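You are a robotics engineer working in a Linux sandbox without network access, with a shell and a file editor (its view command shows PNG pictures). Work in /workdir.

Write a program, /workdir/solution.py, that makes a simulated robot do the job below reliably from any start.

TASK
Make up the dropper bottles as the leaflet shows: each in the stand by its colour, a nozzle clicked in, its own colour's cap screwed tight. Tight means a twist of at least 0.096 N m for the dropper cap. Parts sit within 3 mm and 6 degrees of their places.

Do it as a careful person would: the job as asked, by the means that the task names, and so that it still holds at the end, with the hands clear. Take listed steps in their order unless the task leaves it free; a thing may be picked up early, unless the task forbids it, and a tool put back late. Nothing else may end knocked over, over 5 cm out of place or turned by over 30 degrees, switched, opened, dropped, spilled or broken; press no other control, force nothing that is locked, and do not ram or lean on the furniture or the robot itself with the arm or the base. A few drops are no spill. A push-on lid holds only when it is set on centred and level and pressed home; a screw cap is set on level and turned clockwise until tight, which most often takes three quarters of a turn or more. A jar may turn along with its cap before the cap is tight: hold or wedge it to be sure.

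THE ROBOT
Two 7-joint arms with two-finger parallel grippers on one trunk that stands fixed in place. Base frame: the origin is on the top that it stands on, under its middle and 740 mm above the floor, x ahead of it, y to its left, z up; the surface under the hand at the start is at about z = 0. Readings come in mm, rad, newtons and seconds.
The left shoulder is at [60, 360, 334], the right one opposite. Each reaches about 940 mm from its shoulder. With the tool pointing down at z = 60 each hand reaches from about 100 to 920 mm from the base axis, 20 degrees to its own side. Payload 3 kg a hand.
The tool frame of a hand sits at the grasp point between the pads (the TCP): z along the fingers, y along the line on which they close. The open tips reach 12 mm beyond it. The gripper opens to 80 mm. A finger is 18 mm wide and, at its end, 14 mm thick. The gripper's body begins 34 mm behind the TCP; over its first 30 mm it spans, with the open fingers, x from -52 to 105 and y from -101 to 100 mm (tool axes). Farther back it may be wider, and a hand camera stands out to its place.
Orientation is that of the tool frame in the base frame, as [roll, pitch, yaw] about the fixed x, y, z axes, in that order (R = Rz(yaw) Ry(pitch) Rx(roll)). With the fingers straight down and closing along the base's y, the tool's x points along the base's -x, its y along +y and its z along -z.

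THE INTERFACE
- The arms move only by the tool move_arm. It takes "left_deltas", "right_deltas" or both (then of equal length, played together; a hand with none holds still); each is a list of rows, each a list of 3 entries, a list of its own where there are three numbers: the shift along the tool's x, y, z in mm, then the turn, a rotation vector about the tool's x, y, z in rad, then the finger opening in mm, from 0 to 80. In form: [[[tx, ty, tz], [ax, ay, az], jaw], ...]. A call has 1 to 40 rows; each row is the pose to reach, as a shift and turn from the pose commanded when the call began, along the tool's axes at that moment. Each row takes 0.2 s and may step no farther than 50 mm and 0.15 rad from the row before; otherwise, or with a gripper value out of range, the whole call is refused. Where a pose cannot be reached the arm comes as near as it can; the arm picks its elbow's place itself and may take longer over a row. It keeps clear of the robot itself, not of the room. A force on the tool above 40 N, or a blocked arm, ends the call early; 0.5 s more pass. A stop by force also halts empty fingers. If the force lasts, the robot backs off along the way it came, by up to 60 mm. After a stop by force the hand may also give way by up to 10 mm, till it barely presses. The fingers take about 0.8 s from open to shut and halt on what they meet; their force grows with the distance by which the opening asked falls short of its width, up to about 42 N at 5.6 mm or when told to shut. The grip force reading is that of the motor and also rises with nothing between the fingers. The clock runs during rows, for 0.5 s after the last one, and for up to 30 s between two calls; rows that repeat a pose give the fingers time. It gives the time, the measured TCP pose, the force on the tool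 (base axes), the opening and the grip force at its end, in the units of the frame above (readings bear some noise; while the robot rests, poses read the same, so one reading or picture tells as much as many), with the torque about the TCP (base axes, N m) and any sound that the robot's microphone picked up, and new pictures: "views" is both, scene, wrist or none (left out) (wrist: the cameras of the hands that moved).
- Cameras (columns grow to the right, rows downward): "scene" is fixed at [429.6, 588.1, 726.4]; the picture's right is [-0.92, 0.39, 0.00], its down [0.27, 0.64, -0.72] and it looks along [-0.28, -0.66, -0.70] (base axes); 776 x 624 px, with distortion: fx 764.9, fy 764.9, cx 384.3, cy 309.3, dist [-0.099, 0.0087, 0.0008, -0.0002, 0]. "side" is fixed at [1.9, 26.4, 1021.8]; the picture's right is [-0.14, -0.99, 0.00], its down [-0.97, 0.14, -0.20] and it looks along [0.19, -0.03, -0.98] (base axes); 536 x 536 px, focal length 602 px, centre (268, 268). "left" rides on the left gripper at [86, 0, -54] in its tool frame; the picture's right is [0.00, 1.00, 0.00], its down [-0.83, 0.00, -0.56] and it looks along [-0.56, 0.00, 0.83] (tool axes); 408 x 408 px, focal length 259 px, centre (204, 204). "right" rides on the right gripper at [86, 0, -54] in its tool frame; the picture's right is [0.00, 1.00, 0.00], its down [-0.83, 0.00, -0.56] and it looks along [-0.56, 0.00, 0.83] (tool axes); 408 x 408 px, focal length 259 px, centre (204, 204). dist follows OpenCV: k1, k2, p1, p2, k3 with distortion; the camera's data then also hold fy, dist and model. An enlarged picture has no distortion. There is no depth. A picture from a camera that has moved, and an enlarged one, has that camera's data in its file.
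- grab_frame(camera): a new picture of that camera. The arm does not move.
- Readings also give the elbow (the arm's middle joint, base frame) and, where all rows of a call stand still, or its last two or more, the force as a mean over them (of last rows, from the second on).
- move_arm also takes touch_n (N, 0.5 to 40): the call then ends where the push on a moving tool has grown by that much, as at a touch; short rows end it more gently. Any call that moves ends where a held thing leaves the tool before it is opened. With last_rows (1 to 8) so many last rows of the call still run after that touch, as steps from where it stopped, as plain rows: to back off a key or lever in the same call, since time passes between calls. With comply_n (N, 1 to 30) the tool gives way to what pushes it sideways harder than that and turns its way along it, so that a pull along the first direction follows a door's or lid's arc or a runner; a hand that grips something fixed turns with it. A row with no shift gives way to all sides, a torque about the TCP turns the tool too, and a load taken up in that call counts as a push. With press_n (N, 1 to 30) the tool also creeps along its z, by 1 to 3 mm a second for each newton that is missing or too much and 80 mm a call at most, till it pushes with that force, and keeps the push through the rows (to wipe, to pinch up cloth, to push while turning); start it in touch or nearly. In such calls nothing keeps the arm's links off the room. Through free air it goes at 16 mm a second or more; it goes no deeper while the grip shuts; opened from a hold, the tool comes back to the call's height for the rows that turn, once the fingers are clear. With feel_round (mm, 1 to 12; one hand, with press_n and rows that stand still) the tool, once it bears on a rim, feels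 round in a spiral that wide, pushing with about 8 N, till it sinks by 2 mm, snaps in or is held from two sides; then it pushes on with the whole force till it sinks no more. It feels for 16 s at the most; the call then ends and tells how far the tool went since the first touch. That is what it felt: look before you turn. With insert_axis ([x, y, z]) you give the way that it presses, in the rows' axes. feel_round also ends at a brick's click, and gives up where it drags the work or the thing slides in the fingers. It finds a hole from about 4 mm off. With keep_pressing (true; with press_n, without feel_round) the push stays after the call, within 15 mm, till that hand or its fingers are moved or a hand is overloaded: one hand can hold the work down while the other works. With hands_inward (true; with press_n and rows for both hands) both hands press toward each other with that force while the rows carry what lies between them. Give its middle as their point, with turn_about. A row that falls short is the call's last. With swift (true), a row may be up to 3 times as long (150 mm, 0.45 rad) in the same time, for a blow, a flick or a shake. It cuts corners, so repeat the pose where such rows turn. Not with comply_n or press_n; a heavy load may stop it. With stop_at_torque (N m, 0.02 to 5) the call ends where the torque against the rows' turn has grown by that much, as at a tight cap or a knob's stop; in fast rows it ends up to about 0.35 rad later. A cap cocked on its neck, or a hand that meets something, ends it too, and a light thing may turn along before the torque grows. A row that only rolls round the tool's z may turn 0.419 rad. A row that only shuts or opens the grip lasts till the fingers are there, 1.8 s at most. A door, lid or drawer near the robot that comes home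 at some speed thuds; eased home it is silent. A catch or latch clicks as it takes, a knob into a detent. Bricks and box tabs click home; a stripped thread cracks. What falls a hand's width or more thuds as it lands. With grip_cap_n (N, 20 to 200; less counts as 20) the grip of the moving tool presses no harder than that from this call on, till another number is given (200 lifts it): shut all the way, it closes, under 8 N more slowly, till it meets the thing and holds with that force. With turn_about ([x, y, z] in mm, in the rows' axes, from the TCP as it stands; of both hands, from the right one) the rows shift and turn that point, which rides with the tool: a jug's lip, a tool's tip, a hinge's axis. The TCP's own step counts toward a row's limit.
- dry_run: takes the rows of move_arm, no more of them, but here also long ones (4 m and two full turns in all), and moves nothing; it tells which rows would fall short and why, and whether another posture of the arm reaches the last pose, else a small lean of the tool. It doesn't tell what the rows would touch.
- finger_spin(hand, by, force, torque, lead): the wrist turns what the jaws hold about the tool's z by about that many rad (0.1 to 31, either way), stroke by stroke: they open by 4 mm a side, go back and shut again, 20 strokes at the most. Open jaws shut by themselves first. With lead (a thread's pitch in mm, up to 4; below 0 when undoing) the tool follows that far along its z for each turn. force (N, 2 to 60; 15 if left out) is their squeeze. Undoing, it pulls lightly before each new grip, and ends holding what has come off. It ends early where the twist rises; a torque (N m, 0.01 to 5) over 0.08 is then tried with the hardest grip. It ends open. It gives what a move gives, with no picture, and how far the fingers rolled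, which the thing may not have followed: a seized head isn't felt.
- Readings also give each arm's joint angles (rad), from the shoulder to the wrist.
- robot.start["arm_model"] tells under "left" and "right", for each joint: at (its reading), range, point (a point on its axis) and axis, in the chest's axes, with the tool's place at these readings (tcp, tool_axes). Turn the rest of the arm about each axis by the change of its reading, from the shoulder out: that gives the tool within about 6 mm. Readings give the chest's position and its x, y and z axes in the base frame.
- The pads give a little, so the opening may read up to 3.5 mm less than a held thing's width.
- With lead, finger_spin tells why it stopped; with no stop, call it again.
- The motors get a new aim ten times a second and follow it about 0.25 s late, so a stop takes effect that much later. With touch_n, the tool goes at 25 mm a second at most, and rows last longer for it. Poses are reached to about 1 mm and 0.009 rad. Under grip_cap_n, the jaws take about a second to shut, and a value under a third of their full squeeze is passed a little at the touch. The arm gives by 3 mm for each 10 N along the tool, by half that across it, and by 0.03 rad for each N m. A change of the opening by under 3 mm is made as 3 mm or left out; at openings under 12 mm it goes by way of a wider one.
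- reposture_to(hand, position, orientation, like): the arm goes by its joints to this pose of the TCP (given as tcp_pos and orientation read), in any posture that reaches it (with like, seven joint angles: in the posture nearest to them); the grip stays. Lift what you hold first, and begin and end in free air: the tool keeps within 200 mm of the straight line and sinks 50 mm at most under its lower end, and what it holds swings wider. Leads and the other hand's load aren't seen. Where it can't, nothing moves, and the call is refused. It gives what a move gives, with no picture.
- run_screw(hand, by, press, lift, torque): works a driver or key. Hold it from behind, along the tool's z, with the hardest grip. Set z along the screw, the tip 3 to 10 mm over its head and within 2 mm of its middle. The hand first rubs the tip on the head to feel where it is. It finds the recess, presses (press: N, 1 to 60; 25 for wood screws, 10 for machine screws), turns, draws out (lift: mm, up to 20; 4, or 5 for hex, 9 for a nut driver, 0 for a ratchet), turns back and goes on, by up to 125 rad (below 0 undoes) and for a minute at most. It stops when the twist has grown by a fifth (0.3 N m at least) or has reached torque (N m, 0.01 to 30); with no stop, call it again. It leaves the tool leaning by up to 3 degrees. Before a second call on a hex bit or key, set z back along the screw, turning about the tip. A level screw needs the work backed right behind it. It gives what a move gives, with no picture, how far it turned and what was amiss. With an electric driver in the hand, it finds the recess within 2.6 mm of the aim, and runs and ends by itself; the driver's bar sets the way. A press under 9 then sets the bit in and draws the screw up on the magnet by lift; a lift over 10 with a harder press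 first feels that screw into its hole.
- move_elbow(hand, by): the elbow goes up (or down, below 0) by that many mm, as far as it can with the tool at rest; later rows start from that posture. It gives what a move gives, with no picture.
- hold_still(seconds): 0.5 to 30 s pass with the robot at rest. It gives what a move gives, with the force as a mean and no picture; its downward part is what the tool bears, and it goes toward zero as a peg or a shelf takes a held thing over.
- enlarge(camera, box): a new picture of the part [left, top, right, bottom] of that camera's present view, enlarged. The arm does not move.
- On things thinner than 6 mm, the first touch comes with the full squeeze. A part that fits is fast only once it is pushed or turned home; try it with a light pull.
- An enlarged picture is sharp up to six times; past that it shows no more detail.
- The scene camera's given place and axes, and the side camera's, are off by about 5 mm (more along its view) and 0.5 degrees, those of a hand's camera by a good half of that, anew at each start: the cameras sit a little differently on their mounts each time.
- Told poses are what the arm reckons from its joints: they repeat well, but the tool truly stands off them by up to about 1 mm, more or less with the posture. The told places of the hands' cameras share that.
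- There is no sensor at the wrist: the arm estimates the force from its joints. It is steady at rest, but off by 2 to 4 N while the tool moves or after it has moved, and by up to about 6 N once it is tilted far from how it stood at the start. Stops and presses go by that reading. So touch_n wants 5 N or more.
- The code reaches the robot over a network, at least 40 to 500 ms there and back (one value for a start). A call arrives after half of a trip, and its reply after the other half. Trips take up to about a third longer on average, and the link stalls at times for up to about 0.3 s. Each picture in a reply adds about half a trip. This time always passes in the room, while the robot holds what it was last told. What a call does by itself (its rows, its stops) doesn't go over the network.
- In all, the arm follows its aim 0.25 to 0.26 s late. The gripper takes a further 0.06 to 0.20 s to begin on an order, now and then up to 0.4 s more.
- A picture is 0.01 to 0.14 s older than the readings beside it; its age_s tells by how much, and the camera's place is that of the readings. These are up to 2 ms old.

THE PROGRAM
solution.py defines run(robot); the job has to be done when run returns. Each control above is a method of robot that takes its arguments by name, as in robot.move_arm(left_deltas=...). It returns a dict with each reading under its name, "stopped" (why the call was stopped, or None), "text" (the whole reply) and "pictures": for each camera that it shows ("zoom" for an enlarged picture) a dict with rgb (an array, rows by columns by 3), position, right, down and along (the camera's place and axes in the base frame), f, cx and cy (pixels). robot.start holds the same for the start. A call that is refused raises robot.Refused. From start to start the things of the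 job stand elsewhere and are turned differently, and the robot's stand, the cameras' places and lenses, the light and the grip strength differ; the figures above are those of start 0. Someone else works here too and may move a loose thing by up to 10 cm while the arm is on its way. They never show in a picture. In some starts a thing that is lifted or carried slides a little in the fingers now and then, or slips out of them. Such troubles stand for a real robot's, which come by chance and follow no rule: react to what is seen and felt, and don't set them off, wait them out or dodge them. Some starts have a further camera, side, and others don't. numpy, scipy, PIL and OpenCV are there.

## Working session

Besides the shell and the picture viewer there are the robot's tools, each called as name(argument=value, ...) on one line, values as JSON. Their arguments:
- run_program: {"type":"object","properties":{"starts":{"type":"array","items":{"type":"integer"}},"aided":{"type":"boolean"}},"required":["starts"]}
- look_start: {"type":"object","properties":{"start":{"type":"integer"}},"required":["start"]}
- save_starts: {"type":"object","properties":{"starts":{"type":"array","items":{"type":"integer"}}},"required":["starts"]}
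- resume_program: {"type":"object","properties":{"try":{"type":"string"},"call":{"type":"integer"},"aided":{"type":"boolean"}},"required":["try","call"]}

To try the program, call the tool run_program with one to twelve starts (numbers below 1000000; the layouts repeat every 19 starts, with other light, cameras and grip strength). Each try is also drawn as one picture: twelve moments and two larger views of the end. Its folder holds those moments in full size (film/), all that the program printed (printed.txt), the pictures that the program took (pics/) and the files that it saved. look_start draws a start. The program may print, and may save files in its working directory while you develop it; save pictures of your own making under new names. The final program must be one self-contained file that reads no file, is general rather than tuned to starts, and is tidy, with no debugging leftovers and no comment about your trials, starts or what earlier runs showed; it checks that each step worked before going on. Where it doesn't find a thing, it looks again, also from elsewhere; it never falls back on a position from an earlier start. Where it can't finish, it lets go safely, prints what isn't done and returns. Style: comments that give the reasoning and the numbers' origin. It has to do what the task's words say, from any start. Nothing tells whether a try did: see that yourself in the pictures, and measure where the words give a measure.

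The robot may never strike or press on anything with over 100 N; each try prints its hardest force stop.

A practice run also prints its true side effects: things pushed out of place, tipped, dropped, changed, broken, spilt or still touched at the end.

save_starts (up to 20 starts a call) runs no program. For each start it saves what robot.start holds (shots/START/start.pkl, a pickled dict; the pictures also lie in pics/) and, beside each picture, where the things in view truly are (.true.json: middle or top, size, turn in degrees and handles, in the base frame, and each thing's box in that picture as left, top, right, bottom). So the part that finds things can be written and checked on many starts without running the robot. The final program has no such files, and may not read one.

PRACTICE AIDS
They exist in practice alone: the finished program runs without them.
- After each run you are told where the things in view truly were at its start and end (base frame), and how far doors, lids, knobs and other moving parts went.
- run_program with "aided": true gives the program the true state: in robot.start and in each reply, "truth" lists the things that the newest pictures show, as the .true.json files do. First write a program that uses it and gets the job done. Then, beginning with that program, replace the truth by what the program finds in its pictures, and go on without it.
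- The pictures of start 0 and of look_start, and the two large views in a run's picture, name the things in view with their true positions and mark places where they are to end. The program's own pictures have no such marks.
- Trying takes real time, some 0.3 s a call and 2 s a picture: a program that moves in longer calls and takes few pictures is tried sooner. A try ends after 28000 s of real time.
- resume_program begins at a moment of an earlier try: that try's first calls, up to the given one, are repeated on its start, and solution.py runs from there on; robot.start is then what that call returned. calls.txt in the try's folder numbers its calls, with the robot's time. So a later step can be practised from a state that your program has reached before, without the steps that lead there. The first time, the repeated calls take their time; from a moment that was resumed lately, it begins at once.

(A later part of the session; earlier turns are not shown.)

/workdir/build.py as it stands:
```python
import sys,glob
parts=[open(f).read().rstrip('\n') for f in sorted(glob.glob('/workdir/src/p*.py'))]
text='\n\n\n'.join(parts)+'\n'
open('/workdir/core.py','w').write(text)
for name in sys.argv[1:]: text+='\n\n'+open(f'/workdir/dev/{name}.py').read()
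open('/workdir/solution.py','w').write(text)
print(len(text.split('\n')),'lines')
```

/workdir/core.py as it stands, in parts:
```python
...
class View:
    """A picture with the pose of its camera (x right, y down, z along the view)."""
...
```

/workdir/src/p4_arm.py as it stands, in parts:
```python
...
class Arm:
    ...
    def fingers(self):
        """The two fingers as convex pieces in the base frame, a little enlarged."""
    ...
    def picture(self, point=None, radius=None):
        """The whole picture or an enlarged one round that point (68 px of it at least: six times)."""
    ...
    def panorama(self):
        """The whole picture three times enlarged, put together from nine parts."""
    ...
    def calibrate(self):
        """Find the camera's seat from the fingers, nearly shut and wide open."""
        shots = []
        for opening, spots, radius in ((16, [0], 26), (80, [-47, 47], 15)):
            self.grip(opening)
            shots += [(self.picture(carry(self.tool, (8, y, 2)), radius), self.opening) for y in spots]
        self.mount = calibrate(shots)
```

```bash
cd /workdir && cat src/p4_arm.py; cat dev/log.py dev/collect.py
```

```text
# ---------------------------------------------------------------- the arms

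TIP = 12.                 # the fingertips reach this far beyond the TCP
FINGER_HALF = 9.          # half a finger's width
PALM = -34.               # where the gripper's body begins


def finger_points(opening):
    """The fingers' surface in the tool frame: 14 mm thick at the tip and about 26 mm at the root."""
    points = []
    for z in (TIP, 7, 1, -6, -14, -24):
        thickness = np.interp(z, (PALM, -6, TIP), (26, 15.5, 14))
        section = corners(np.linspace(-FINGER_HALF, FINGER_HALF, 4), opening / 2 + np.linspace(0, thickness, 3), [z])
        points += [section, section * (1, -1, 1)]
    return np.vstack(points)


# The rest of the hand, with the spans that the robot's description gives: body, the block on its back, camera.
HAND_POINTS = np.vstack([corners(np.linspace(-32, 32, 5), np.linspace(-101, 101, 15), [PALM]),
                         corners((-32, 32), np.linspace(-101, 101, 9), (-65, -100)),
                         corners([0], (-101, 101), (-65, -100)),
                         corners((-52, -42), np.linspace(-45, 45, 7), (-39, -72)),
                         corners((50, 70, 88, 106), (-22, -7, 7, 22), (-44, -65, -88))])
WRIST_BALLS = np.array([(0, 0, -135, 60), (0, 0, -175, 62), (0, 0, -225, 60)], float)    # x, y, z, radius
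FOREARM_BALLS = ((0., 85), (0.25, 80), (0.5, 70), (0.75, 70), (1., 85))    # share of the way to the elbow, radius


class Chain:
    """An arm's kinematics, for many postures at once."""

    def __init__(self, model, chest):
        self.zero = np.array(model['at'])
        self.low, self.high = np.array(model['range']).T
        self.points = carry(chest, model['point'])
        self.axes = np.array([unit(chest[:3, :3] @ axis) for axis in model['axis']])
        self.tool = chest @ aimed(model['tcp'], model['tool_axes'][2], model['tool_axes'][0])

    def forward(self, joints):
        """Tool poses, and a point and the direction of each joint's axis."""
        place = np.tile(np.eye(4), (len(joints), 1, 1))
        points, axes = [], []
        for point, axis, angles in zip(self.points, self.axes, (joints - self.zero).T):
            points.append(place[:, :3, :3] @ point + place[:, :3, 3])
            axes.append(place[:, :3, :3] @ axis)
            cross = np.cross(np.eye(3), axis)
            place[:, :3, :3] @= (np.eye(3) + np.sin(angles)[:, None, None] * cross
                                 + (1 - np.cos(angles))[:, None, None] * (cross @ cross))
            place[:, :3, 3] = points[-1] - place[:, :3, :3] @ point
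        return place @ self.tool, np.stack(points, 1), np.stack(axes, 1)

    def solve(self, goals, seeds=None):
        """Postures for the goals by damped least squares, and which of them truly get there.

        Without seeds the search starts elbow up and facing the goal, and the last joint is wrapped into its range.
        """
        goals = np.asarray(goals)
        if seeds is None:
            wrist = goals[:, :2, 3] - 200 * goals[:, :2, 2] - self.points[0, :2]
            joints = np.tile([0, 0, 0, 2.2, 0, 1., 0], (len(goals), 1))
            joints[:, 0] = np.arctan2(wrist[:, 1], wrist[:, 0]) * np.sign(self.axes[0, 2])
        else:
            joints = np.broadcast_to(seeds, (len(goals), 7)).copy()
        low, high = self.low + 0.06, self.high - 0.06
        middle = (low + high) / 2
        for count in range(36 if seeds is None else 16):
            tools, points, axes = self.forward(joints)
            errors = np.c_[(goals[:, :3, 3] - tools[:, :3, 3]) / 300,
                           rotation_of(goals[:, :3, :3] @ tools[:, :3, :3].transpose(0, 2, 1))]
            slopes = np.concatenate([np.cross(axes, tools[:, None, :3, 3] - points) / 300, axes], 2)
            loose = seeds is None and count < 12
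            # The spare freedom keeps the elbow up and the joints off their stops.
            drift = 0.3 * (np.clip(joints, low + 0.3, high - 0.3) - joints)
            drift[:, 2] -= 0.15 * joints[:, 2]
            drift[:, 6] *= not loose
            wanted = errors - np.einsum('nji,nj->ni', slopes, drift)
            gram = slopes.transpose(0, 2, 1) @ slopes + 1e-4 * np.eye(6)
            step = drift + (slopes @ np.linalg.solve(gram, wanted[..., None]))[..., 0]
            joints = joints + step / np.maximum(np.abs(step).max(1, keepdims=True) / 0.5, 1)
            if loose:
                joints[:, 6] = (joints[:, 6] - middle[6] + np.pi) % (2 * np.pi) + middle[6] - np.pi
            joints[:, :7 - loose] = np.clip(joints, low, high)[:, :7 - loose]
        return joints, np.linalg.norm(errors, axis=1) < 0.006

    def balls(self, joints):
        """Centres and radii of the balls that wrap wrist and forearm."""
        tools, points, _ = self.forward(joints)
        wrist = WRIST_BALLS[:, :3] @ tools[:, :3, :3].transpose(0, 2, 1) + tools[:, None, :3, 3]
        shares, radii = np.array(FOREARM_BALLS).T
        forearm = points[:, 5, None] + shares[:, None] * (points[:, 3] - points[:, 5])[:, None]
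        return np.concatenate([wrist, forearm], 1), np.r_[WRIST_BALLS[:, 3], radii]


def clearance(points, blocks, radii=0., enough=60.):
    """For each set of points, the least distance to the table and the blocks (enough at most)."""
    room = np.minimum((points[..., 2] - radii).min(1), enough)
    middles = (points.min(1) + points.max(1)) / 2
    extents = np.linalg.norm(points.max(1) - middles, axis=1) + np.max(radii)
    for block in blocks:
        near = block.distance(middles) < extents + room
        if near.any():
            room[near] = np.minimum(room[near], (block.distance(points[near]) - radii).min(1))
    return room


def placed(tools, points):
    tools = np.asarray(tools)
    return points @ tools[:, :3, :3].transpose(0, 2, 1) + tools[:, None, :3, 3]


class Arm:
    """One arm with its gripper and camera. Both arms share the dict of the latest readings."""

    def __init__(self, robot, name, readings):
        self.robot, self.name, self.readings = robot, name, readings
        self.side = 1 if name == 'left' else -1
        axes = readings['chest axes']
        self.chain = Chain(readings['arm_model'][name], aimed(readings['chest position'], axes[2], axes[0]))
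        self.mount = MOUNT
        self.jaw = 80.
        self.still = False

    @property
    def tool(self):
        place = shift(*self.readings[self.name + '_tcp_pos'])
        place[:3, :3] = Rotation.from_euler('xyz', self.readings[self.name + '_orientation']).as_matrix()
        return place

    @property
    def joints(self):
        return np.array(self.readings[self.name + '_joint angles'])

    @property
    def opening(self):
        return self.readings[self.name + '_grip_width']

    @property
    def force(self):
        return np.array(self.readings[self.name + '_contact_force'])

    def call(self, control, **arguments):
        reply = getattr(self.robot, control)(**arguments)
        self.readings.update(reply)
        self.still = control == 'hold_still'
        return reply

    def rest(self):
        if not self.still:
            self.call('hold_still', seconds=0.5)

    def rows(self, poses):
        steps = inverse(self.tool) @ np.asarray(poses)
        return [[step[:3, 3].tolist(), rotation_of(step).tolist(), float(self.jaw)] for step in steps]

    def play(self, poses, **options):
        return self.call('move_arm', **{self.name + '_deltas': self.rows(poses)}, **options)

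    def line(self, goal, stride):
        """Poses from here to the goal, stride mm a row and turns in proportion (a row may be 50 mm, 0.15 rad)."""
        distance, angle = apart(self.tool, goal)
        count = int(max(distance / stride, angle / min(0.13, stride / 150))) + 1
        return [between(self.tool, goal, (k + 1) / count) for k in range(count)]

    def move(self, goal, stride=40., **options):
        """Go straight to the goal. Trouble if the arm is stopped or falls short."""
        poses = self.line(goal, stride)
        for first in range(0, len(poses), 20):
            reply = self.play(poses[first:first + 20], **options)
            if reply['stopped']:
                raise Trouble(f'the {self.name} arm was stopped: {reply["stopped"]}')
        distance, angle = apart(self.tool, goal)
        if distance > 12 or angle > 0.08:
            raise Trouble(f'the {self.name} arm fell short by {distance:.0f} mm and {angle:.2f} rad')

    def settle(self, goal):
        """Go to the goal and take out what the joints' friction leaves, by halves since they move in jerks."""
        self.move(goal, 20)
        for _ in range(4):
            self.rest()
            distance, angle = apart(self.tool, goal)
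            if distance < 0.55 and angle < 0.008:
                return
            self.move(between(self.tool, goal, 0.5 if distance < 2 else 1))
        distance, angle = apart(self.tool, goal)
        if distance > 1.5 or angle > 0.03:
            raise Trouble(f'the {self.name} arm cannot get to its place')

    def grip(self, opening, force=200):
        self.jaw = opening
        self.play([self.tool], grip_cap_n=force)
        self.rest()

    def repose(self, joints):
        tool = self.chain.forward(joints[None])[0][0]
        try:
            reply = self.call('reposture_to', hand=self.name, position=tool[:3, 3].tolist(), like=joints.tolist(),
                              orientation=Rotation.from_matrix(tool[:3, :3]).as_euler('xyz').tolist())
        except self.robot.Refused as refusal:
            raise Trouble(f'the {self.name} arm cannot take the posture: {refusal}') from None
        if reply['stopped']:
            raise Trouble(f'the {self.name} arm was stopped: {reply["stopped"]}')

    def fingers(self):
        """The two fingers as convex pieces in the base frame, a little enlarged."""
        inner = self.opening / 2
        pieces = [np.r_[corners((-9.3, 9.3), (inner - 1, inner + 14.5), (-6, 10.5)),
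                        corners((-7, 7), (inner - 1, inner + 14), [11.7])],
                  np.r_[corners((-9.3, 9.3), (inner + 7, inner + 15.5), [-5]),
                        corners((-11, 11), (inner + 1, inner + 27), [PALM])]]
        return [carry(self.tool, piece * (1, side, 1)) for piece in pieces for side in (-1, 1)]

    def picture(self, point=None, radius=None):
        """The whole picture or an enlarged one round that point (68 px of it at least: six times)."""
        self.rest()
        if point is None:
            return self.robot.grab_frame(camera=self.name)['pictures'][self.name]
        whole = self.readings['whole'][self.name]
        local = carry(inverse(self.tool @ self.mount), point)
        size, scale = np.array(whole['rgb'].shape[1::-1]), whole['f'] / max(local[2], 1)
        half = int(np.clip(radius * scale, 34, size.min() // 2))
        u, v = np.clip(np.round([whole['cx'], whole['cy']] + local[:2] * scale), half, size - half).astype(int).tolist()
        return self.robot.enlarge(camera=self.name, box=[u - half, v - half, u + half, v + half])['pictures']['zoom']

    def look(self, point=None, radius=None):
        picture = self.picture(point, radius)
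        return View(picture, self.tool @ self.mount, self.fingers())

    def panorama(self):
        """The whole picture three times enlarged, put together from nine parts."""
        self.rest()
        height, width = (size // 3 for size in self.readings['whole'][self.name]['rgb'].shape[:2])
        tiles = [[self.robot.enlarge(camera=self.name, box=[u, v, u + width, v + height])['pictures']['zoom']
                  for u in (0, width, 2 * width)] for v in (0, height, 2 * height)]
        picture = dict(tiles[0][0], rgb=np.vstack([np.hstack([tile['rgb'] for tile in row]) for row in tiles]))
        return View(picture, self.tool @ self.mount, self.fingers())

    def calibrate(self):
        """Find the camera's seat from the fingers, nearly shut and wide open."""
        shots = []
        for opening, spots, radius in ((16, [0], 26), (80, [-47, 47], 15)):
            self.grip(opening)
            shots += [(self.picture(carry(self.tool, (8, y, 2)), radius), self.opening) for y in spots]
        self.mount = calibrate(shots)
import pickle, re
np.set_printoptions(precision=2, suppress=True, linewidth=170)
LOGF = open('log.txt', 'w'); VIEWS = []
def log(*a): print(*a, file=LOGF, flush=True)
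def extra(reply):
    return [l for l in reply['text'].split('\n') if l and not l.startswith(('t:', 'left_', 'right_', 'chest', 'left joints', 'right joints', 'head pan'))]
_call = Arm.call
def call(self, control, **a):
    r = _call(self, control, **a); h = self.name
    if control != 'hold_still' or extra(r):
        opt = {k: v for k, v in a.items() if not k.endswith('deltas') and k not in ('hand', 'position', 'orientation', 'like')}
        log(f"{r['t']:.1f} {h[0]} {control} {opt or ''} p={r[h+'_tcp_pos']} F={r[h+'_contact_force']} M={r[h+'_moment']} w={r[h+'_grip_width']} g={r[h+'_grasp_force']}", extra(r) or "")
    return r
Arm.call = call
NDRAW = [0]
def draw(tag, views, shape=None, place=None, covers=()):
    ims = []
    for v in views:
        im = v.rgb[..., ::-1].copy()
        if shape is not None:
            for p in outline(v, shape, place, covers)[1]: cv2.circle(im, (int(round(p[0])), int(round(p[1]))), 1, (0, 255, 0), -1)
        ims.append(im)
    NDRAW[0] += 1; cv2.imwrite(f'fit{NDRAW[0]:03d}_{tag}.jpg', np.hstack(ims)); return NDRAW[0]
def down(yaw, tilt=0, at=(0,0,0)):
    return shift(*at) @ turn(Z*yaw) @ turn(Y*tilt) @ turn(Y*np.pi)
def goto(arm, T):
    q, ok = arm.chain.solve([T]); assert ok[0], 'no ik'
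    arm.repose(q[0])
def run(robot):
    import time
    R = dict(robot.start); R['whole'] = robot.start['pictures']; D = []
    L, Rt = Arm(robot, 'left', R), Arm(robot, 'right', R)
    for a in (L, Rt): a.move(shift(-20, 0, 400 - a.tool[2, 3]) @ a.tool)
    for a in (L, Rt): goto(a, down(0, .55, (350, a.side*360, 400))); a.calibrate()
    for a in (L, Rt):
        for y, tilt in ((360, .55), (80, .42)):
            goto(a, down(0, tilt, (350, a.side*y, 400))); t = time.time(); v = a.panorama(); log(time.time() - t)
            D.append((a.name, dict(rgb=v.rgb, f=v.focal, cx=v.centre[0]+.5, cy=v.centre[1]+.5), v.camera, a.fingers()))
        goto(a, down(0, .55, (350, a.side*360, 400)))
    pickle.dump(D, open('survey.pkl', 'wb'))
```

```bash
cd /workdir && cat dev/phys.py; cat dev/cap2.py; ls; ls runs; ls runs/015_start10 | head -30
```

```text
def down(yaw, tilt=0, at=(0,0,0)):
    return shift(*at) @ turn(Z*yaw) @ turn(Y*tilt) @ turn(Y*np.pi)
def goto(arm, T):
    q, ok = arm.chain.solve([T]); assert ok[0], 'no ik'
    arm.repose(q[0]); log('   q', q[0], 'got', arm.joints - q[0])
def tableof(v): return [np.median(c) for c in (v.light, v.green, v.warm)]
def lying(kind, xy, az):
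    h, rise = NOZZLE_LIES if kind == 'nozzle' else (13, 0)
    T = aimed((0, 0, h), heading(az, rise), Z); m = carry(T, SHAPES[kind].middle)
    return shift(xy[0]-m[0], xy[1]-m[1]) @ T
def colour_of(v, p, table):
    u = v.project(np.array(p, float)).astype(int); sl = np.s_[max(u[1]-60,0):u[1]+60, max(u[0]-60,0):u[0]+60]
    return max(COLOURS, key=lambda c: likeness(v, c, table)[sl].sum())
def best(arm, poses):
    q, ok = arm.chain.solve(poses); cost = np.abs(q[:, 6] + 0.785*1) + 100*~ok
    return poses[int(cost.argmin())]
def run(robot):
    R = dict(robot.start); R['whole'] = robot.start['pictures']
    L, Rt = Arm(robot, 'left', R), Arm(robot, 'right', R)
    T = robot.start['truth']; T = T['things'] if isinstance(T, dict) else T
    near = lambda name, xy: min((t for t in T if t['name'] == name), key=lambda t: np.hypot(t['centre'][0]-xy[0], t['centre'][1]-xy[1]))
    for a in (L, Rt):
        a.move(shift(-20, 0, 400 - a.tool[2, 3]) @ a.tool)
    for a in (L, Rt):
        goto(a, down(0, .3, (330, a.side*400, 400))); a.calibrate(); log(a.mount[:3, 3] - MOUNT[:3, 3])
    table = tableof(Rt.look()); log('table', table)
    st = near('bottle stand', (0, 0)); S = shift(*st['centre'][:2]) @ turn(Z*np.radians(st['yaw']))
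    goto(L, down(-.5, 0, (*st['centre'][:2], 200)))
    v = L.look(carry(S, (0, 0, 20)), 125); S, sup = fit([v], STAND, S, reach=5); log('stand', S[:3, 3], rotation_of(S), sup, draw('stand', [v], STAND, S))
    v = L.look()
    bs = [t for t in T if t['name'] == 'paint bottle']
    goto(L, down(0, 0.5, (360, 130, 350))); v = L.look()
    b = max(bs, key=lambda t: sample(cv2.blur(likeness(v, 'red', table), (15, 15)), v.project(np.array([t['centre']], float)))[0]); log(b)
    goto(L, down(0, 0, (330, 450, 400))); L, Rt = Rt, L
    B = shift(*b['centre'][:2]) @ turn(Z*np.radians(b['yaw']))
    G = best(L, [B @ down(k*np.pi/2, 0, (0, 0, 50)) for k in range(4)]); g = inverse(B) @ G
    goto(L, shift(z=130) @ G); L.grip(52)
    v = L.look(carry(B, BOTTLE.middle), 55); col = colour_of(v, carry(B, (0, 0, 45)), table)
    B, sup = fit([v], BOTTLE, B, reach=4); log('bottle', col, B[:3, 3], sup, draw('bottle', [v], BOTTLE, B))
    G = B @ g; L.settle(shift(z=45) @ G); L.move(G, 12); L.grip(0, 25)
    L.move(shift(z=90) @ G, 15)
    held = L.tool @ inverse(g); v = L.look(carry(held, (0, 0, 45)), 45)
    held, sup = fit([v], BOTTLE, held, (3, 3, 3, .05, .05, .05), 2); log('held', (inverse(L.tool) @ held)[:3], sup, draw('heldb', [v], BOTTLE, held))
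    P = S @ shift((COLOURS.index(col) - 1)*PITCH, POCKET_Y)
    G2 = min((P @ turn(Z*k*np.pi/2) @ g for k in range(4)), key=lambda t: apart(L.tool, t)[1])
    L.move(shift(z=90) @ G2, 30); L.settle(shift(z=31) @ G2)
    L.play(L.line(shift(z=-2) @ G2, 4), touch_n=8); L.rest(); log('floor', L.tool[2, 3] - 50, L.force)
    L.grip(44); L.move(shift(z=70) @ L.tool, 20)
    Bp = P @ shift(z=POCKET_FLOOR); v1 = L.look(carry(Bp, (0, 0, 55)), 35); L.move(shift(0, 0, 20) @ L.tool @ turn(Z*1.0)); v2 = L.look(carry(Bp, (0, 0, 55)), 35)
    Bp, sup = fit([v1, v2], NECK, Bp, (5, 5, 10, 0, 0, 0), 3); log('neck', Bp[:3, 3] - P[:3, 3], sup, draw('neck', [v1, v2], NECK, Bp))
    L.move(shift(z=150) @ L.tool); goto(L, down(0, 0, (330, -400, 400))); L, Rt = Rt, L

    def fetch(kind, name, xy):
        t = near(name, xy) if len(xy) == 2 else dict(centre=xy); sh = SHAPES[kind]
        goto(Rt, down(0, 0, (*t['centre'][:2], 130)))
        v = Rt.look(np.array(t['centre'], float), 45); c = 'white' if kind == 'nozzle' else colour_of(v, t['centre'], table)
        m = sweep(v, likeness(v, c, table), sh, [lying(kind, t['centre'], a) for a in np.arange(24)*np.pi/12], 10)
        N, sup = fit([v], sh, m[0][1]); log(kind, c, [round(x[0], 2) for x in m[:4]], N[:3, 3], N[:3, 2], sup, draw(kind, [v], sh, N))
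        if kind == 'cap':
            # which end is open: look from both ends
            vs = []
            for s in (1, -1):
                G = aimed(N[:3, 3] + (0, 0, 70), -Z, s*N[:3, 2]); goto(Rt, G); v = Rt.look(N[:3, 3], 30); vs.append(v)
                p = v.project(carry(N, ring(5, s*CAP_HALF))); log('end', s, sample(v.light, p).mean())
            draw('ends', vs, sh, N)
            if sample(vs[0].light, vs[0].project(carry(N, ring(5, CAP_HALF)))).mean() < sample(vs[1].light, vs[1].project(carry(N, ring(5, -CAP_HALF)))).mean(): N = N @ turn(X*np.pi)
            g = aimed((4, 0, -10), -X, -Z)
        else: g = aimed((4.5, 0, -10), -X, -Z)
        G = N @ g; goto(Rt, G @ shift(z=-100)); Rt.grip(36 if kind == 'cap' else 24); vs = [Rt.look(carry(N, sh.middle), 30)]
        Rt.move(G @ shift(z=-45)); vs.append(Rt.look(carry(N, sh.middle), 28))
        if fit(vs[1:], sh, N)[1] < .6:
            Rt.move(G @ shift(z=-120)); v = Rt.look()
            m = sweep(v, likeness(v, c, table), sh, [lying(kind, N[:3, 3], a) for a in np.arange(24)*np.pi/12], 110)
            return fetch(kind, name, carry(m[0][1], sh.middle))
        N2, sup = fit(vs, sh, N); log('refit', N2[:3, 3] - N[:3, 3], sup, draw(kind, vs, sh, N2)); N = N2
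        G = N @ g; Rt.settle(G @ shift(z=-16)); Rt.settle(G); Rt.grip(0, 25); g = inverse(N) @ Rt.tool
        Rt.move(shift(z=120) @ G, 20); draw('giver', [Rt.look(carry(Rt.tool, (0, 0, 4)), 30)], sh, Rt.tool @ inverse(g))
        Rt.move(shift(z=200) @ Rt.tool)
        goto(Rt, aimed((330, -10, 330), (0, 1, -1), (0, -1, -1)))
        N = Rt.tool @ inverse(g); depth = FLANGE_HEIGHT + TIP + .3 if kind == 'nozzle' else 18
        log('N', N[:3])
        return N, depth, sh
    def take(N, depth, sh, x, opening):
        G = aimed(N[:3, 3] + depth*N[:3, 2], -N[:3, 2], x)
        goto(L, G @ shift(z=-110)); L.grip(opening + 20); vs = [L.look(carry(N, sh.middle), 30)]
        L.move(G @ shift(z=-45)); vs.append(L.look(carry(N, sh.middle), 26))
        N2, sup = fit(vs, sh, N, (3, 3, 3, .1, .1, .1), 3, Rt.fingers()); log('offered', (inverse(N) @ N2)[:3, 2:].T, sup, draw('offer', vs, sh, N2, Rt.fingers())); N = N2
        G = aimed(N[:3, 3] + depth*N[:3, 2], -N[:3, 2], x); L.grip(opening)
        L.settle(G @ shift(z=-12)); L.settle(G); draw('taken', [L.look(carry(N, sh.middle), 30)], sh, N); L.grip(0, 25); log('both', Rt.force, Rt.opening)
        Rt.grip(opening + 4); g = inverse(N) @ L.tool
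        L.move(L.tool @ shift(z=-70), 15)
        goto(Rt, down(0, 0, (330, -400, 400)))
        G = best(L, [shift(0, 0, 200) @ Bp @ down(k*np.pi/2) for k in range(4)]); goto(L, G)
        N = L.tool @ inverse(g); v = L.look(carry(N, sh.middle), 26)
        N2, sup = fit([v], sh, N, (2, .3, 2, .02, .1, 0), 2, axes=L.tool[:3, :3]); log('inhand', (inverse(L.tool) @ N2)[:3, 2:].T, sup, draw('inhand', [v], sh, N2))
        return inverse(N2) @ L.tool
    def over(g, z):
        N = L.tool @ inverse(g)
        return aimed(Bp[:3, 3] + (0, 0, BOTTLE_HEIGHT + z), Z, N[:3, 0]) @ g
    N, depth, sh = fetch('nozzle', 'dropper nozzle', (413, -217))
    g = take(N, depth, sh, (-1, 0, 0), 20)
    L.settle(over(g, 30)); v = L.look(carry(Bp, (0, 0, 75)), 25); B2, sup = fit([v], NECK, Bp, (3, 3, 0, 0, 0, 0), 2); log('neck', B2[:3, 3] - Bp[:3, 3], sup, draw('neck', [v], NECK, B2))
    L.settle(over(g, 10))
    for k in range(24):
        L.play([shift(z=-2) @ L.tool]); L.rest(); log('  z', (L.tool @ inverse(g))[2, 3] - Bp[2, 3] - BOTTLE_HEIGHT, L.force, L.opening)
        if L.force[2] > 32: break
    draw('pressed', [L.look(carry(Bp, (0, 0, 80)), 25)])
    L.move(shift(z=8) @ L.tool, 4); L.grip(24); L.move(shift(z=60) @ L.tool, 20)
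    Nn = Bp @ shift(z=BOTTLE_HEIGHT); v = L.look(carry(Bp, (0, 0, 80)), 25); N2, sup = fit([v], NOZZLE, Nn, (.5, .5, 3, .02, .02, 0), 2); log('seated', N2[:3, 3] - Nn[:3, 3], sup, draw('seated', [v], NOZZLE, N2))
    L.move(shift(z=150) @ L.tool); goto(L, down(0, 0, (330, 400, 400)))
    N, depth, sh = fetch('cap', 'dropper cap', (411, -350))
    g = take(N, 13.5, sh, (0, 1, -1), 34)
    L.settle(over(g, 52)); L.settle(over(g, 25))
    def raw(d, **kw): L.call('move_arm', left_deltas=[[list(d), [0, 0, 0], 0]], **kw); L.rest()
    def zc(): log('  z', (L.tool @ inverse(g))[2, 3] - Bp[2, 3] - BOTTLE_HEIGHT - CAP_HALF, L.force, L.opening)
    L.call('move_arm', left_deltas=[[[0,0,0],[0,0,0],0]]*10, press_n=8, feel_round=3); L.rest(); zc()
    draw('a', [L.look(carry(L.tool, (0, 0, 30)), 30)])
    for k in range(2):
        r = L.call('finger_spin', hand='left', by=12., force=20, torque=0.13, lead=3.); L.rest(); zc()
        draw('b', [L.look(carry(L.tool, (0, 0, 30)), 30)])
    L.jaw = 36; L.move(shift(z=70) @ L.tool, 20); draw('done', [L.look(carry(Bp, (0, 0, 80)), 40)])
def run(robot):
    L, Rt = setup(robot, 1); L.jaw = 36; L.mount = shift(0.99, .13, -2.84) @ MOUNT
    C = shift(298, -11, 92)
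    def capz():
        v = L.look(C[:3, 3], 35); N, s = fit([v], CAP, C, (3, 3, 4, .03, .03, 0), 3); log('CAP', N[:3, 3], N[:3, 2], s, L.opening, L.force, draw('c', [v], CAP, N))
    def back():
        L.grip(40); capz(); room = L.chain.high[6] - L.joints[6] - 0.3
        n = int(room/0.4) + 1
        L.call('move_arm', left_deltas=[[[0, 0, 0], [0, 0, -room*(k+1)/n], 40] for k in range(n)]); L.rest(); capz()
    back(); L.move(shift(z=-5) @ L.tool); total = 0
    L.grip(0, 25)
    L.call('move_arm', left_deltas=[[[0, 0, 0], [0, 0, .3*(k+1)], 0] for k in range(10)], press_n=5, stop_at_torque=0.3); back()
    L.grip(0, 35); out = []
    L.call('move_arm', left_deltas=[[[0, 0, 0], [0, 0, 0], 0]]*8, press_n=18, keep_pressing=True)
    for k in range(60):
        r = L.call('move_arm', left_deltas=[[[0, 0, 0], [0, 0, .06], 0]], press_n=18, keep_pressing=True)
        log('turn', f'{L.joints[6]:.2f} Mz {r["left_moment"][2]:.2f}', L.tool[:3, 3], L.force, L.opening, extra(r) or '')
        if r['stopped'] or np.hypot(*L.force[:2]) > 9: break
    L.grip(40); capz(); L.move(shift(z=70) @ L.tool, 20); draw('done', [L.look()])
ba1.py
ba2.py
ba3.py
ba4.py
ba5.py
build.py
cal1.pkl
cal3.pkl
cal5.pkl
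core.py
dev
exbase.py
kin.py
meas.py
meas2.py
meas3.py
meas3b.py
mont.py
pics
runs
shots
show_starts.py
solution.py
src
start0
t_cal.py
t_ik.py
v
002_start0
003_start1
004_start1
005_start0
005_start15
006_start10
006_start16
006_start3
006_start4
006_start8
007_start1
008_start1
009_start1
010_start1
011_start1
012_start1
013_start1
014_start1
015_start10
calls.txt
film
film.png
log.txt
pics
printed.txt
solution.py
survey.pkl
```

```bash
cd /workdir && cat show_starts.py; python show_starts.py | cut -c1-200 | head -120
```

```text
import pickle,json,numpy as np,cv2,glob,sys
ims=[]
for s in range(19):
    d=pickle.load(open(f'shots/{s}/start.pkl','rb'))
    print('==',s,list(d['pictures']),d['left_tcp_pos'],d['right_tcp_pos'],d['chest position'],d['pictures']['scene']['position'],d['pictures']['scene']['f'],d['pictures']['scene']['rgb'].shape, d['pictures']['left']['f'], d['pictures']['left']['rgb'].shape, d['pictures']['left'].get('dist'))
    seen=set()
    for f in glob.glob(f'shots/{s}/pics/*.true.json'):
        for t in json.load(open(f))['things']:
            k=(t['name'],tuple(t['centre']),tuple(t['size']),t['yaw'],t['tilt'])
            seen.add(k)
    for k in sorted(seen): print('  ',k)
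== 0 ['scene', 'right', 'left', 'side'] [547.7, 116.4, 299.4] [523.1, -345.9, 306.9] [0.0, 0.1, 333.9] [429.6 588.1 726.4] 764.9 (624, 776, 3) 258.8 (408, 408, 3) None
   ('bottle stand', (172.0, 28.0, 13.0), (210.0, 86.0, 26.0), 131.0, 0)
   ('box lid', (495.0, 460.0, 147.0), (320.0, 220.0, 24.0), -90.0, 0)
   ('dropper cap', (253.0, -273.0, 13.0), (26.0, 26.0, 43.0), 103.0, 90)
   ('dropper cap', (257.0, -365.0, 13.0), (26.0, 26.0, 43.0), 110.0, 90)
   ('dropper cap', (357.0, -293.0, 13.0), (26.0, 26.0, 43.0), -48.0, 90)
   ('dropper leaflet', (503.0, 30.0, 133.0), (420.0, 193.0, 265.0), -89.0, 0)
   ('dropper nozzle', (138.0, -169.0, 6.0), (17.0, 17.0, 33.0), 164.0, 104)
   ('dropper nozzle', (327.0, -87.0, 6.0), (17.0, 17.0, 33.0), 26.0, 105)
   ('dropper nozzle', (367.0, -227.0, 6.0), (17.0, 17.0, 33.0), -22.0, 105)
   ('paint bottle', (129.0, 237.0, 39.0), (34.0, 34.0, 78.0), 61.0, 0)
   ('paint bottle', (238.0, 222.0, 39.0), (34.0, 34.0, 78.0), -115.0, 0)
   ('paint bottle', (321.0, 211.0, 39.0), (34.0, 34.0, 78.0), 42.0, 0)
   ('paint pot', (480.0, -560.0, 44.0), (68.0, 68.0, 88.0), -66.0, 0)
   ('paint pot', (530.0, -470.0, 44.0), (68.0, 68.0, 88.0), -93.0, 0)
   ('storage box', (495.0, 460.0, 76.0), (311.0, 211.0, 152.0), -90.0, 0)
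== 1 ['scene', 'right', 'left', 'side'] [566.2, 146.8, 330.8] [472.7, -309.8, 332.1] [0.1, 0.0, 334.1] [ 183.2 -811.4  599.4] 705.7 (624, 776, 3) 258.8 (408, 408, 3) None
   ('bottle stand', (350.0, 29.0, 13.0), (210.0, 86.0, 26.0), 48.0, 0)
   ('box lid', (595.0, 460.0, 147.0), (320.0, 220.0, 24.0), -90.0, 0)
   ('dropper cap', (141.0, -183.0, 13.0), (26.0, 26.0, 43.0), 129.0, 90)
   ('dropper cap', (222.0, -266.0, 13.0), (26.0, 26.0, 43.0), -81.0, 90)
   ('dropper cap', (411.0, -350.0, 13.0), (26.0, 26.0, 43.0), -57.0, 90)
   ('dropper leaflet', (587.0, -85.0, 133.0), (420.0, 193.0, 265.0), -85.0, 0)
   ('dropper nozzle', (203.0, -149.0, 6.0), (17.0, 17.0, 33.0), -25.0, 105)
   ('dropper nozzle', (296.0, -118.0, 6.0), (17.0, 17.0, 33.0), -177.0, 105)
   ('dropper nozzle', (413.0, -217.0, 6.0), (17.0, 17.0, 33.0), 133.0, 105)
   ('nozzle holder', (330.0, -175.0, 8.0), (50.0, 135.0, 16.0), -90.0, 0)
   ('paint bottle', (121.0, 53.0, 39.0), (34.0, 34.0, 78.0), 84.0, 0)
   ('paint bottle', (245.0, 188.0, 39.0), (34.0, 34.0, 78.0), -118.0, 0)
   ('paint bottle', (421.0, 212.0, 39.0), (34.0, 34.0, 78.0), 36.0, 0)
   ('paint pot', (580.0, -560.0, 44.0), (68.0, 68.0, 88.0), -66.0, 0)
   ('paint pot', (630.0, -470.0, 44.0), (68.0, 68.0, 88.0), -93.0, 0)
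   ('storage box', (595.0, 460.0, 76.0), (311.0, 211.0, 152.0), -90.0, 0)
== 2 ['scene', 'right', 'left', 'side'] [604.6, 184.9, 267.7] [616.7, -301.8, 315.8] [0.0, 0.0, 333.9] [359.7 597.7 833.9] 695.0 (624, 776, 3) 258.8 (408, 408, 3) None
   ('bottle stand', (368.0, 42.0, 13.0), (210.0, 86.0, 26.0), -118.0, 0)
   ('box lid', (595.0, 460.0, 147.0), (320.0, 220.0, 24.0), -90.0, 0)
   ('dropper cap', (215.0, -213.0, 13.0), (26.0, 26.0, 43.0), -67.0, 90)
   ('dropper cap', (274.0, -299.0, 13.0), (26.0, 26.0, 43.0), 141.0, 90)
   ('dropper cap', (386.0, -292.0, 13.0), (26.0, 26.0, 43.0), 40.0, 90)
   ('dropper leaflet', (599.0, 19.0, 133.0), (420.0, 193.0, 265.0), -86.0, 0)
   ('dropper nozzle', (148.0, -57.0, 6.0), (17.0, 17.0, 33.0), -152.0, 104)
   ('dropper nozzle', (343.0, -211.0, 6.0), (17.0, 17.0, 33.0), -112.0, 105)
   ('dropper nozzle', (431.0, -164.0, 6.0), (17.0, 17.0, 33.0), -180.0, 104)
   ('nozzle holder', (330.0, -175.0, 8.0), (50.0, 135.0, 16.0), -90.0, 0)
   ('paint bottle', (234.0, 31.0, 39.0), (34.0, 34.0, 78.0), 86.0, 0)
   ('paint bottle', (329.0, 236.0, 39.0), (34.0, 34.0, 78.0), -64.0, 0)
   ('paint bottle', (436.0, 192.0, 39.0), (34.0, 34.0, 78.0), 87.0, 0)
   ('paint pot', (580.0, -560.0, 44.0), (68.0, 68.0, 88.0), -66.0, 0)
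   ('paint pot', (630.0, -470.0, 44.0), (68.0, 68.0, 88.0), -93.0, 0)
   ('storage box', (595.0, 460.0, 76.0), (311.0, 211.0, 152.0), -90.0, 0)
== 3 ['scene', 'right', 'left', 'side'] [571.3, 143.0, 294.0] [501.2, -331.7, 306.7] [0.2, 0.1, 333.9] [-102.1   -2.2  884.4] 427.8 (624, 776, 3) 258.8 (408, 408, 3) None
   ('bottle stand', (311.0, 5.0, 13.0), (210.0, 86.0, 26.0), -90.0, 0)
   ('box lid', (595.0, 460.0, 147.0), (320.0, 220.0, 24.0), -90.0, 0)
   ('dropper cap', (190.0, -295.0, 13.0), (26.0, 26.0, 43.0), -9.0, 90)
   ('dropper cap', (271.0, -319.0, 13.0), (26.0, 26.0, 43.0), 173.0, 90)
   ('dropper cap', (401.0, -243.0, 13.0), (26.0, 26.0, 43.0), 9.0, 90)
   ('dropper leaflet', (549.0, -19.0, 133.0), (420.0, 193.0, 265.0), -89.0, 0)
   ('dropper nozzle', (210.0, -149.0, 6.0), (17.0, 17.0, 33.0), 144.0, 104)
   ('dropper nozzle', (285.0, -220.0, 6.0), (17.0, 17.0, 33.0), 165.0, 105)
   ('dropper nozzle', (414.0, 11.0, 6.0), (17.0, 17.0, 33.0), 45.0, 105)
   ('nozzle holder', (330.0, -175.0, 8.0), (50.0, 135.0, 16.0), -90.0, 0)
   ('paint bottle', (96.0, 80.0, 39.0), (34.0, 34.0, 78.0), -172.0, 0)
   ('paint bottle', (205.0, 67.0, 39.0), (34.0, 34.0, 78.0), 20.0, 0)
   ('paint bottle', (276.0, 207.0, 39.0), (34.0, 34.0, 78.0), 44.0, 0)
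   ('paint pot', (580.0, -560.0, 44.0), (68.0, 68.0, 88.0), -66.0, 0)
   ('paint pot', (630.0, -470.0, 44.0), (68.0, 68.0, 88.0), -93.0, 0)
   ('storage box', (595.0, 460.0, 76.0), (311.0, 211.0, 152.0), -90.0, 0)
== 4 ['scene', 'right', 'left', 'side'] [546.9, 116.2, 324.0] [540.1, -288.4, 336.3] [0.1, -0.1, 334.1] [ 242.3 -653.   787.9] 729.7 (624, 776, 3) 258.8 (408, 408, 3) None
   ('bottle stand', (305.0, 58.0, 13.0), (210.0, 86.0, 26.0), -19.0, 0)
   ('box lid', (545.0, 510.0, 147.0), (320.0, 220.0, 24.0), -90.0, 0)
   ('dropper cap', (85.0, -122.0, 13.0), (26.0, 26.0, 43.0), 138.0, 90)
   ('dropper cap', (301.0, -230.0, 13.0), (26.0, 26.0, 43.0), -138.0, 90)
   ('dropper cap', (386.0, -271.0, 13.0), (26.0, 26.0, 43.0), -54.0, 90)
   ('dropper leaflet', (536.0, 71.0, 133.0), (420.0, 193.0, 265.0), -90.0, 0)
   ('dropper nozzle', (199.0, -96.0, 13.0), (17.0, 17.0, 33.0), -147.0, 59)
   ('dropper nozzle', (244.0, -180.0, 6.0), (17.0, 17.0, 33.0), -2.0, 105)
   ('dropper nozzle', (410.0, -192.0, 6.0), (17.0, 17.0, 33.0), -61.0, 105)
   ('paint bottle', (145.0, 209.0, 39.0), (34.0, 34.0, 78.0), -179.0, 0)
   ('paint bottle', (245.0, 205.0, 39.0), (34.0, 34.0, 78.0), -113.0, 0)
   ('paint bottle', (375.0, 171.0, 39.0), (34.0, 34.0, 78.0), 7.0, 0)
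   ('paint pot', (530.0, -510.0, 44.0), (68.0, 68.0, 88.0), -66.0, 0)
   ('paint pot', (580.0, -420.0, 44.0), (68.0, 68.0, 88.0), -93.0, 0)
== 5 ['scene', 'right', 'left', 'side'] [563.7, 354.1, 315.9] [575.0, -97.3, 349.5] [0.1, 0.0, 333.9] [ 68.1 734.7 730.5] 666.1 (624, 776, 3) 258.8 (408, 408, 3) None
   ('bottle stand', (312.0, 102.0, 13.0), (210.0, 86.0, 26.0), -110.0, 0)
   ('box lid', (595.0, 560.0, 147.0), (320.0, 220.0, 24.0), -90.0, 0)
   ('dropper cap', (198.0, -162.0, 13.0), (26.0, 26.0, 43.0), -42.0, 90)
   ('dropper cap', (218.0, -246.0, 13.0), (26.0, 26.0, 43.0), -20.0, 90)
   ('dropper cap', (487.0, -127.0, 13.0), (26.0, 26.0, 43.0), -151.0, 90)
   ('dropper leaflet', (561.0, 140.0, 133.0), (420.0, 193.0, 265.0), -93.0, 0)
   ('dropper nozzle', (208.0, 63.0, 6.0), (17.0, 17.0, 33.0), 69.0, 104)
   ('dropper nozzle', (387.0, -156.0, 6.0), (17.0, 17.0, 33.0), 128.0, 104)
   ('dropper nozzle', (427.0, -47.0, 6.0), (17.0, 17.0, 33.0), 16.0, 105)
   ('nozzle holder', (337.0, -98.0, 8.0), (50.0, 135.0, 16.0), -94.0, 0)
   ('paint bottle', (188.0, 270.0, 39.0), (34.0, 34.0, 78.0), 148.0, 0)
   ('paint bottle', (249.0, 344.0, 39.0), (34.0, 34.0, 78.0), -15.0, 0)
   ('paint bottle', (328.0, 301.0, 39.0), (34.0, 34.0, 78.0), 72.0, 0)
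   ('paint pot', (630.0, -370.0, 44.0), (68.0, 68.0, 88.0), -93.0, 0)
   ('storage box', (595.0, 560.0, 76.0), (311.0, 211.0, 152.0), -90.0, 0)
== 6 ['scene', 'right', 'left', 'side'] [607.4, 172.0, 293.5] [599.3, -302.6, 315.3] [-0.0, -0.1, 334.2] [ 241.6 -732.4  697. ] 713.7 (624, 776, 3) 258.8 (408, 408, 3) None
   ('bottle stand', (257.0, 11.0, 13.0), (210.0, 86.0, 26.0), -154.0, 0)
   ('box lid', (595.0, 460.0, 147.0), (320.0, 220.0, 24.0), -90.0, 0)
   ('dropper cap', (206.0, -234.0, 13.0), (26.0, 26.0, 43.0), 48.0, 90)
   ('dropper cap', (378.0, -305.0, 13.0), (26.0, 26.0, 43.0), -96.0, 90)
   ('dropper cap', (488.0, -328.0, 13.0), (26.0, 26.0, 43.0), 4.0, 90)
   ('dropper leaflet', (609.0, 6.0, 133.0), (420.0, 193.0, 265.0), -88.0, 0)
   ('dropper nozzle', (417.0, 10.0, 6.0), (17.0, 17.0, 33.0), 158.0, 105)
   ('dropper nozzle', (456.0, -127.0, 6.0), (17.0, 17.0, 33.0), -50.0, 105)
   ('dropper nozzle', (476.0, -268.0, 6.0), (17.0, 17.0, 33.0), -62.0, 104)
   ('nozzle holder', (330.0, -175.0, 8.0), (50.0, 135.0, 16.0), -90.0, 0)
   ('paint bottle', (90.0, 156.0, 39.0), (34.0, 34.0, 78.0), -97.0, 0)
   ('paint bottle', (287.0, 207.0, 39.0), (34.0, 34.0, 78.0), 149.0, 0)
   ('paint bottle', (446.0, 189.0, 39.0), (34.0, 34.0, 78.0), -82.0, 0)
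   ('paint pot', (580.0, -560.0, 44.0), (68.0, 68.0, 88.0), -66.0, 0)
   ('paint pot', (630.0, -470.0, 44.0), (68.0, 68.0, 88.0), -93.0, 0)
   ('storage box', (595.0, 460.0, 76.0), (311.0, 211.0, 152.0), -90.0, 0)
== 7 ['scene', 'right', 'left', 'side'] [679.1, 169.6, 351.1] [554.3, -320.4, 299.5] [-0.1, 0.1, 334.0] [407.5 606.6 832.1] 764.9 (624, 776, 3) 258.8 (408, 408, 3) None
   ('bottle stand', (291.0, 14.0, 13.0), (210.0, 86.0, 26.0), 177.0, 0)
   ('box lid', (595.0, 460.0, 147.0), (320.0, 220.0, 24.0), -90.0, 0)
   ('dropper cap', (233.0, -269.0, 13.0), (26.0, 26.0, 43.0), -67.0, 90)
   ('dropper cap', (247.0, -203.0, 13.0), (26.0, 26.0, 43.0), 78.0, 90)
```

```bash
cd /workdir && python - <<'E'
import re
s=open('src/p4_arm.py').read()
old=s[s.index('    def panorama(self):'):s.index('    def calibrate(self):')]
new='''    def panorama(self):
        """The whole picture three times enlarged, from nine parts that are matched to it in exposure."""
        whole = self.picture()
        height, width = (size // 3 for size in whole['rgb'].shape[:2])
        tiles = []
        for v, u in itertools.product((0, height, 2 * height), (0, width, 2 * width)):
            tile = self.robot.enlarge(camera=self.name, box=[u, v, u + width, v + height])['pictures']['zoom']
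            wanted, got = (cv2.resize(image, (12, 12), interpolation=cv2.INTER_AREA) + 1.
                           for image in (whole['rgb'][v:v + height, u:u + width], tile['rgb']))
            gain = np.median(wanted / got, (0, 1))
            tiles.append(dict(tile, rgb=np.clip(tile['rgb'] * gain + 0.5, 0, 255).astype(np.uint8)))
        rgb = np.vstack([np.hstack([tile['rgb'] for tile in tiles[k:k + 3]]) for k in (0, 3, 6)])
        return View(dict(tiles[0], rgb=rgb), self.tool @ self.mount, self.fingers())

'''
open('src/p4_arm.py','w').write(s.replace(old,new))
s=open('dev/collect.py').read()
s=s.replace("    pickle.dump(D, open('survey.pkl', 'wb'))","    pickle.dump(D, open('survey.pkl', 'wb')); pickle.dump(dict(R, pictures=None, whole=None), open('readings.pkl', 'wb'))")
open('dev/collect.py','w').write(s)
E
python build.py log collect
cat > layouts.py <<'E'
import pickle,json,numpy as np,cv2,glob
def truth(s):
    seen={}
    for f in glob.glob(f'/workdir/shots/{s%19}/pics/*.true.json'):
        for t in json.load(open(f))['things']: seen[(t['name'],tuple(t['centre']))]=t
    return list(seen.values())
if __name__=='__main__':
    ims=[]
    for s in range(19):
        im=np.full((300,480,3),255,np.uint8); P=lambda x,y:(int(240-y*.36),int(285-x*.38))
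        for y,r in ((0,55),(360,90),(-360,90)): cv2.circle(im,P(60*(y!=0),y),int(r*.37),(180,180,180),-1)
        for t in truth(s):
            c=np.array(t['centre'][:2]); a=np.radians(t['yaw']); sx,sy=t['size'][:2]
            if t['tilt']>45: sx,sy=t['size'][0],t['size'][2]
            R=np.array([[np.cos(a),-np.sin(a)],[np.sin(a),np.cos(a)]])
            pts=np.array([P(*(c+R@np.array([i*sx/2,j*sy/2]))) for i,j in((1,1),(1,-1),(-1,-1),(-1,1))])
            col={'dropper cap':(0,0,255),'dropper nozzle':(255,0,255),'paint bottle':(0,150,0),'nozzle holder':(0,140,255),'bottle stand':(255,0,0)}.get(t['name'],(0,0,0))
            cv2.polylines(im,[pts],True,col,1,cv2.LINE_AA)
        cv2.putText(im,str(s),(5,20),0,.7,(0,0,0),2); cv2.rectangle(im,(0,0),(479,299),(0,0,0)); ims.append(im)
    ims.append(ims[0]*0)
    cv2.imwrite('v/layouts.png',np.vstack([np.hstack(ims[k:k+4]) for k in range(0,20,4)]))
E
python layouts.py
```

```text
766 lines
```

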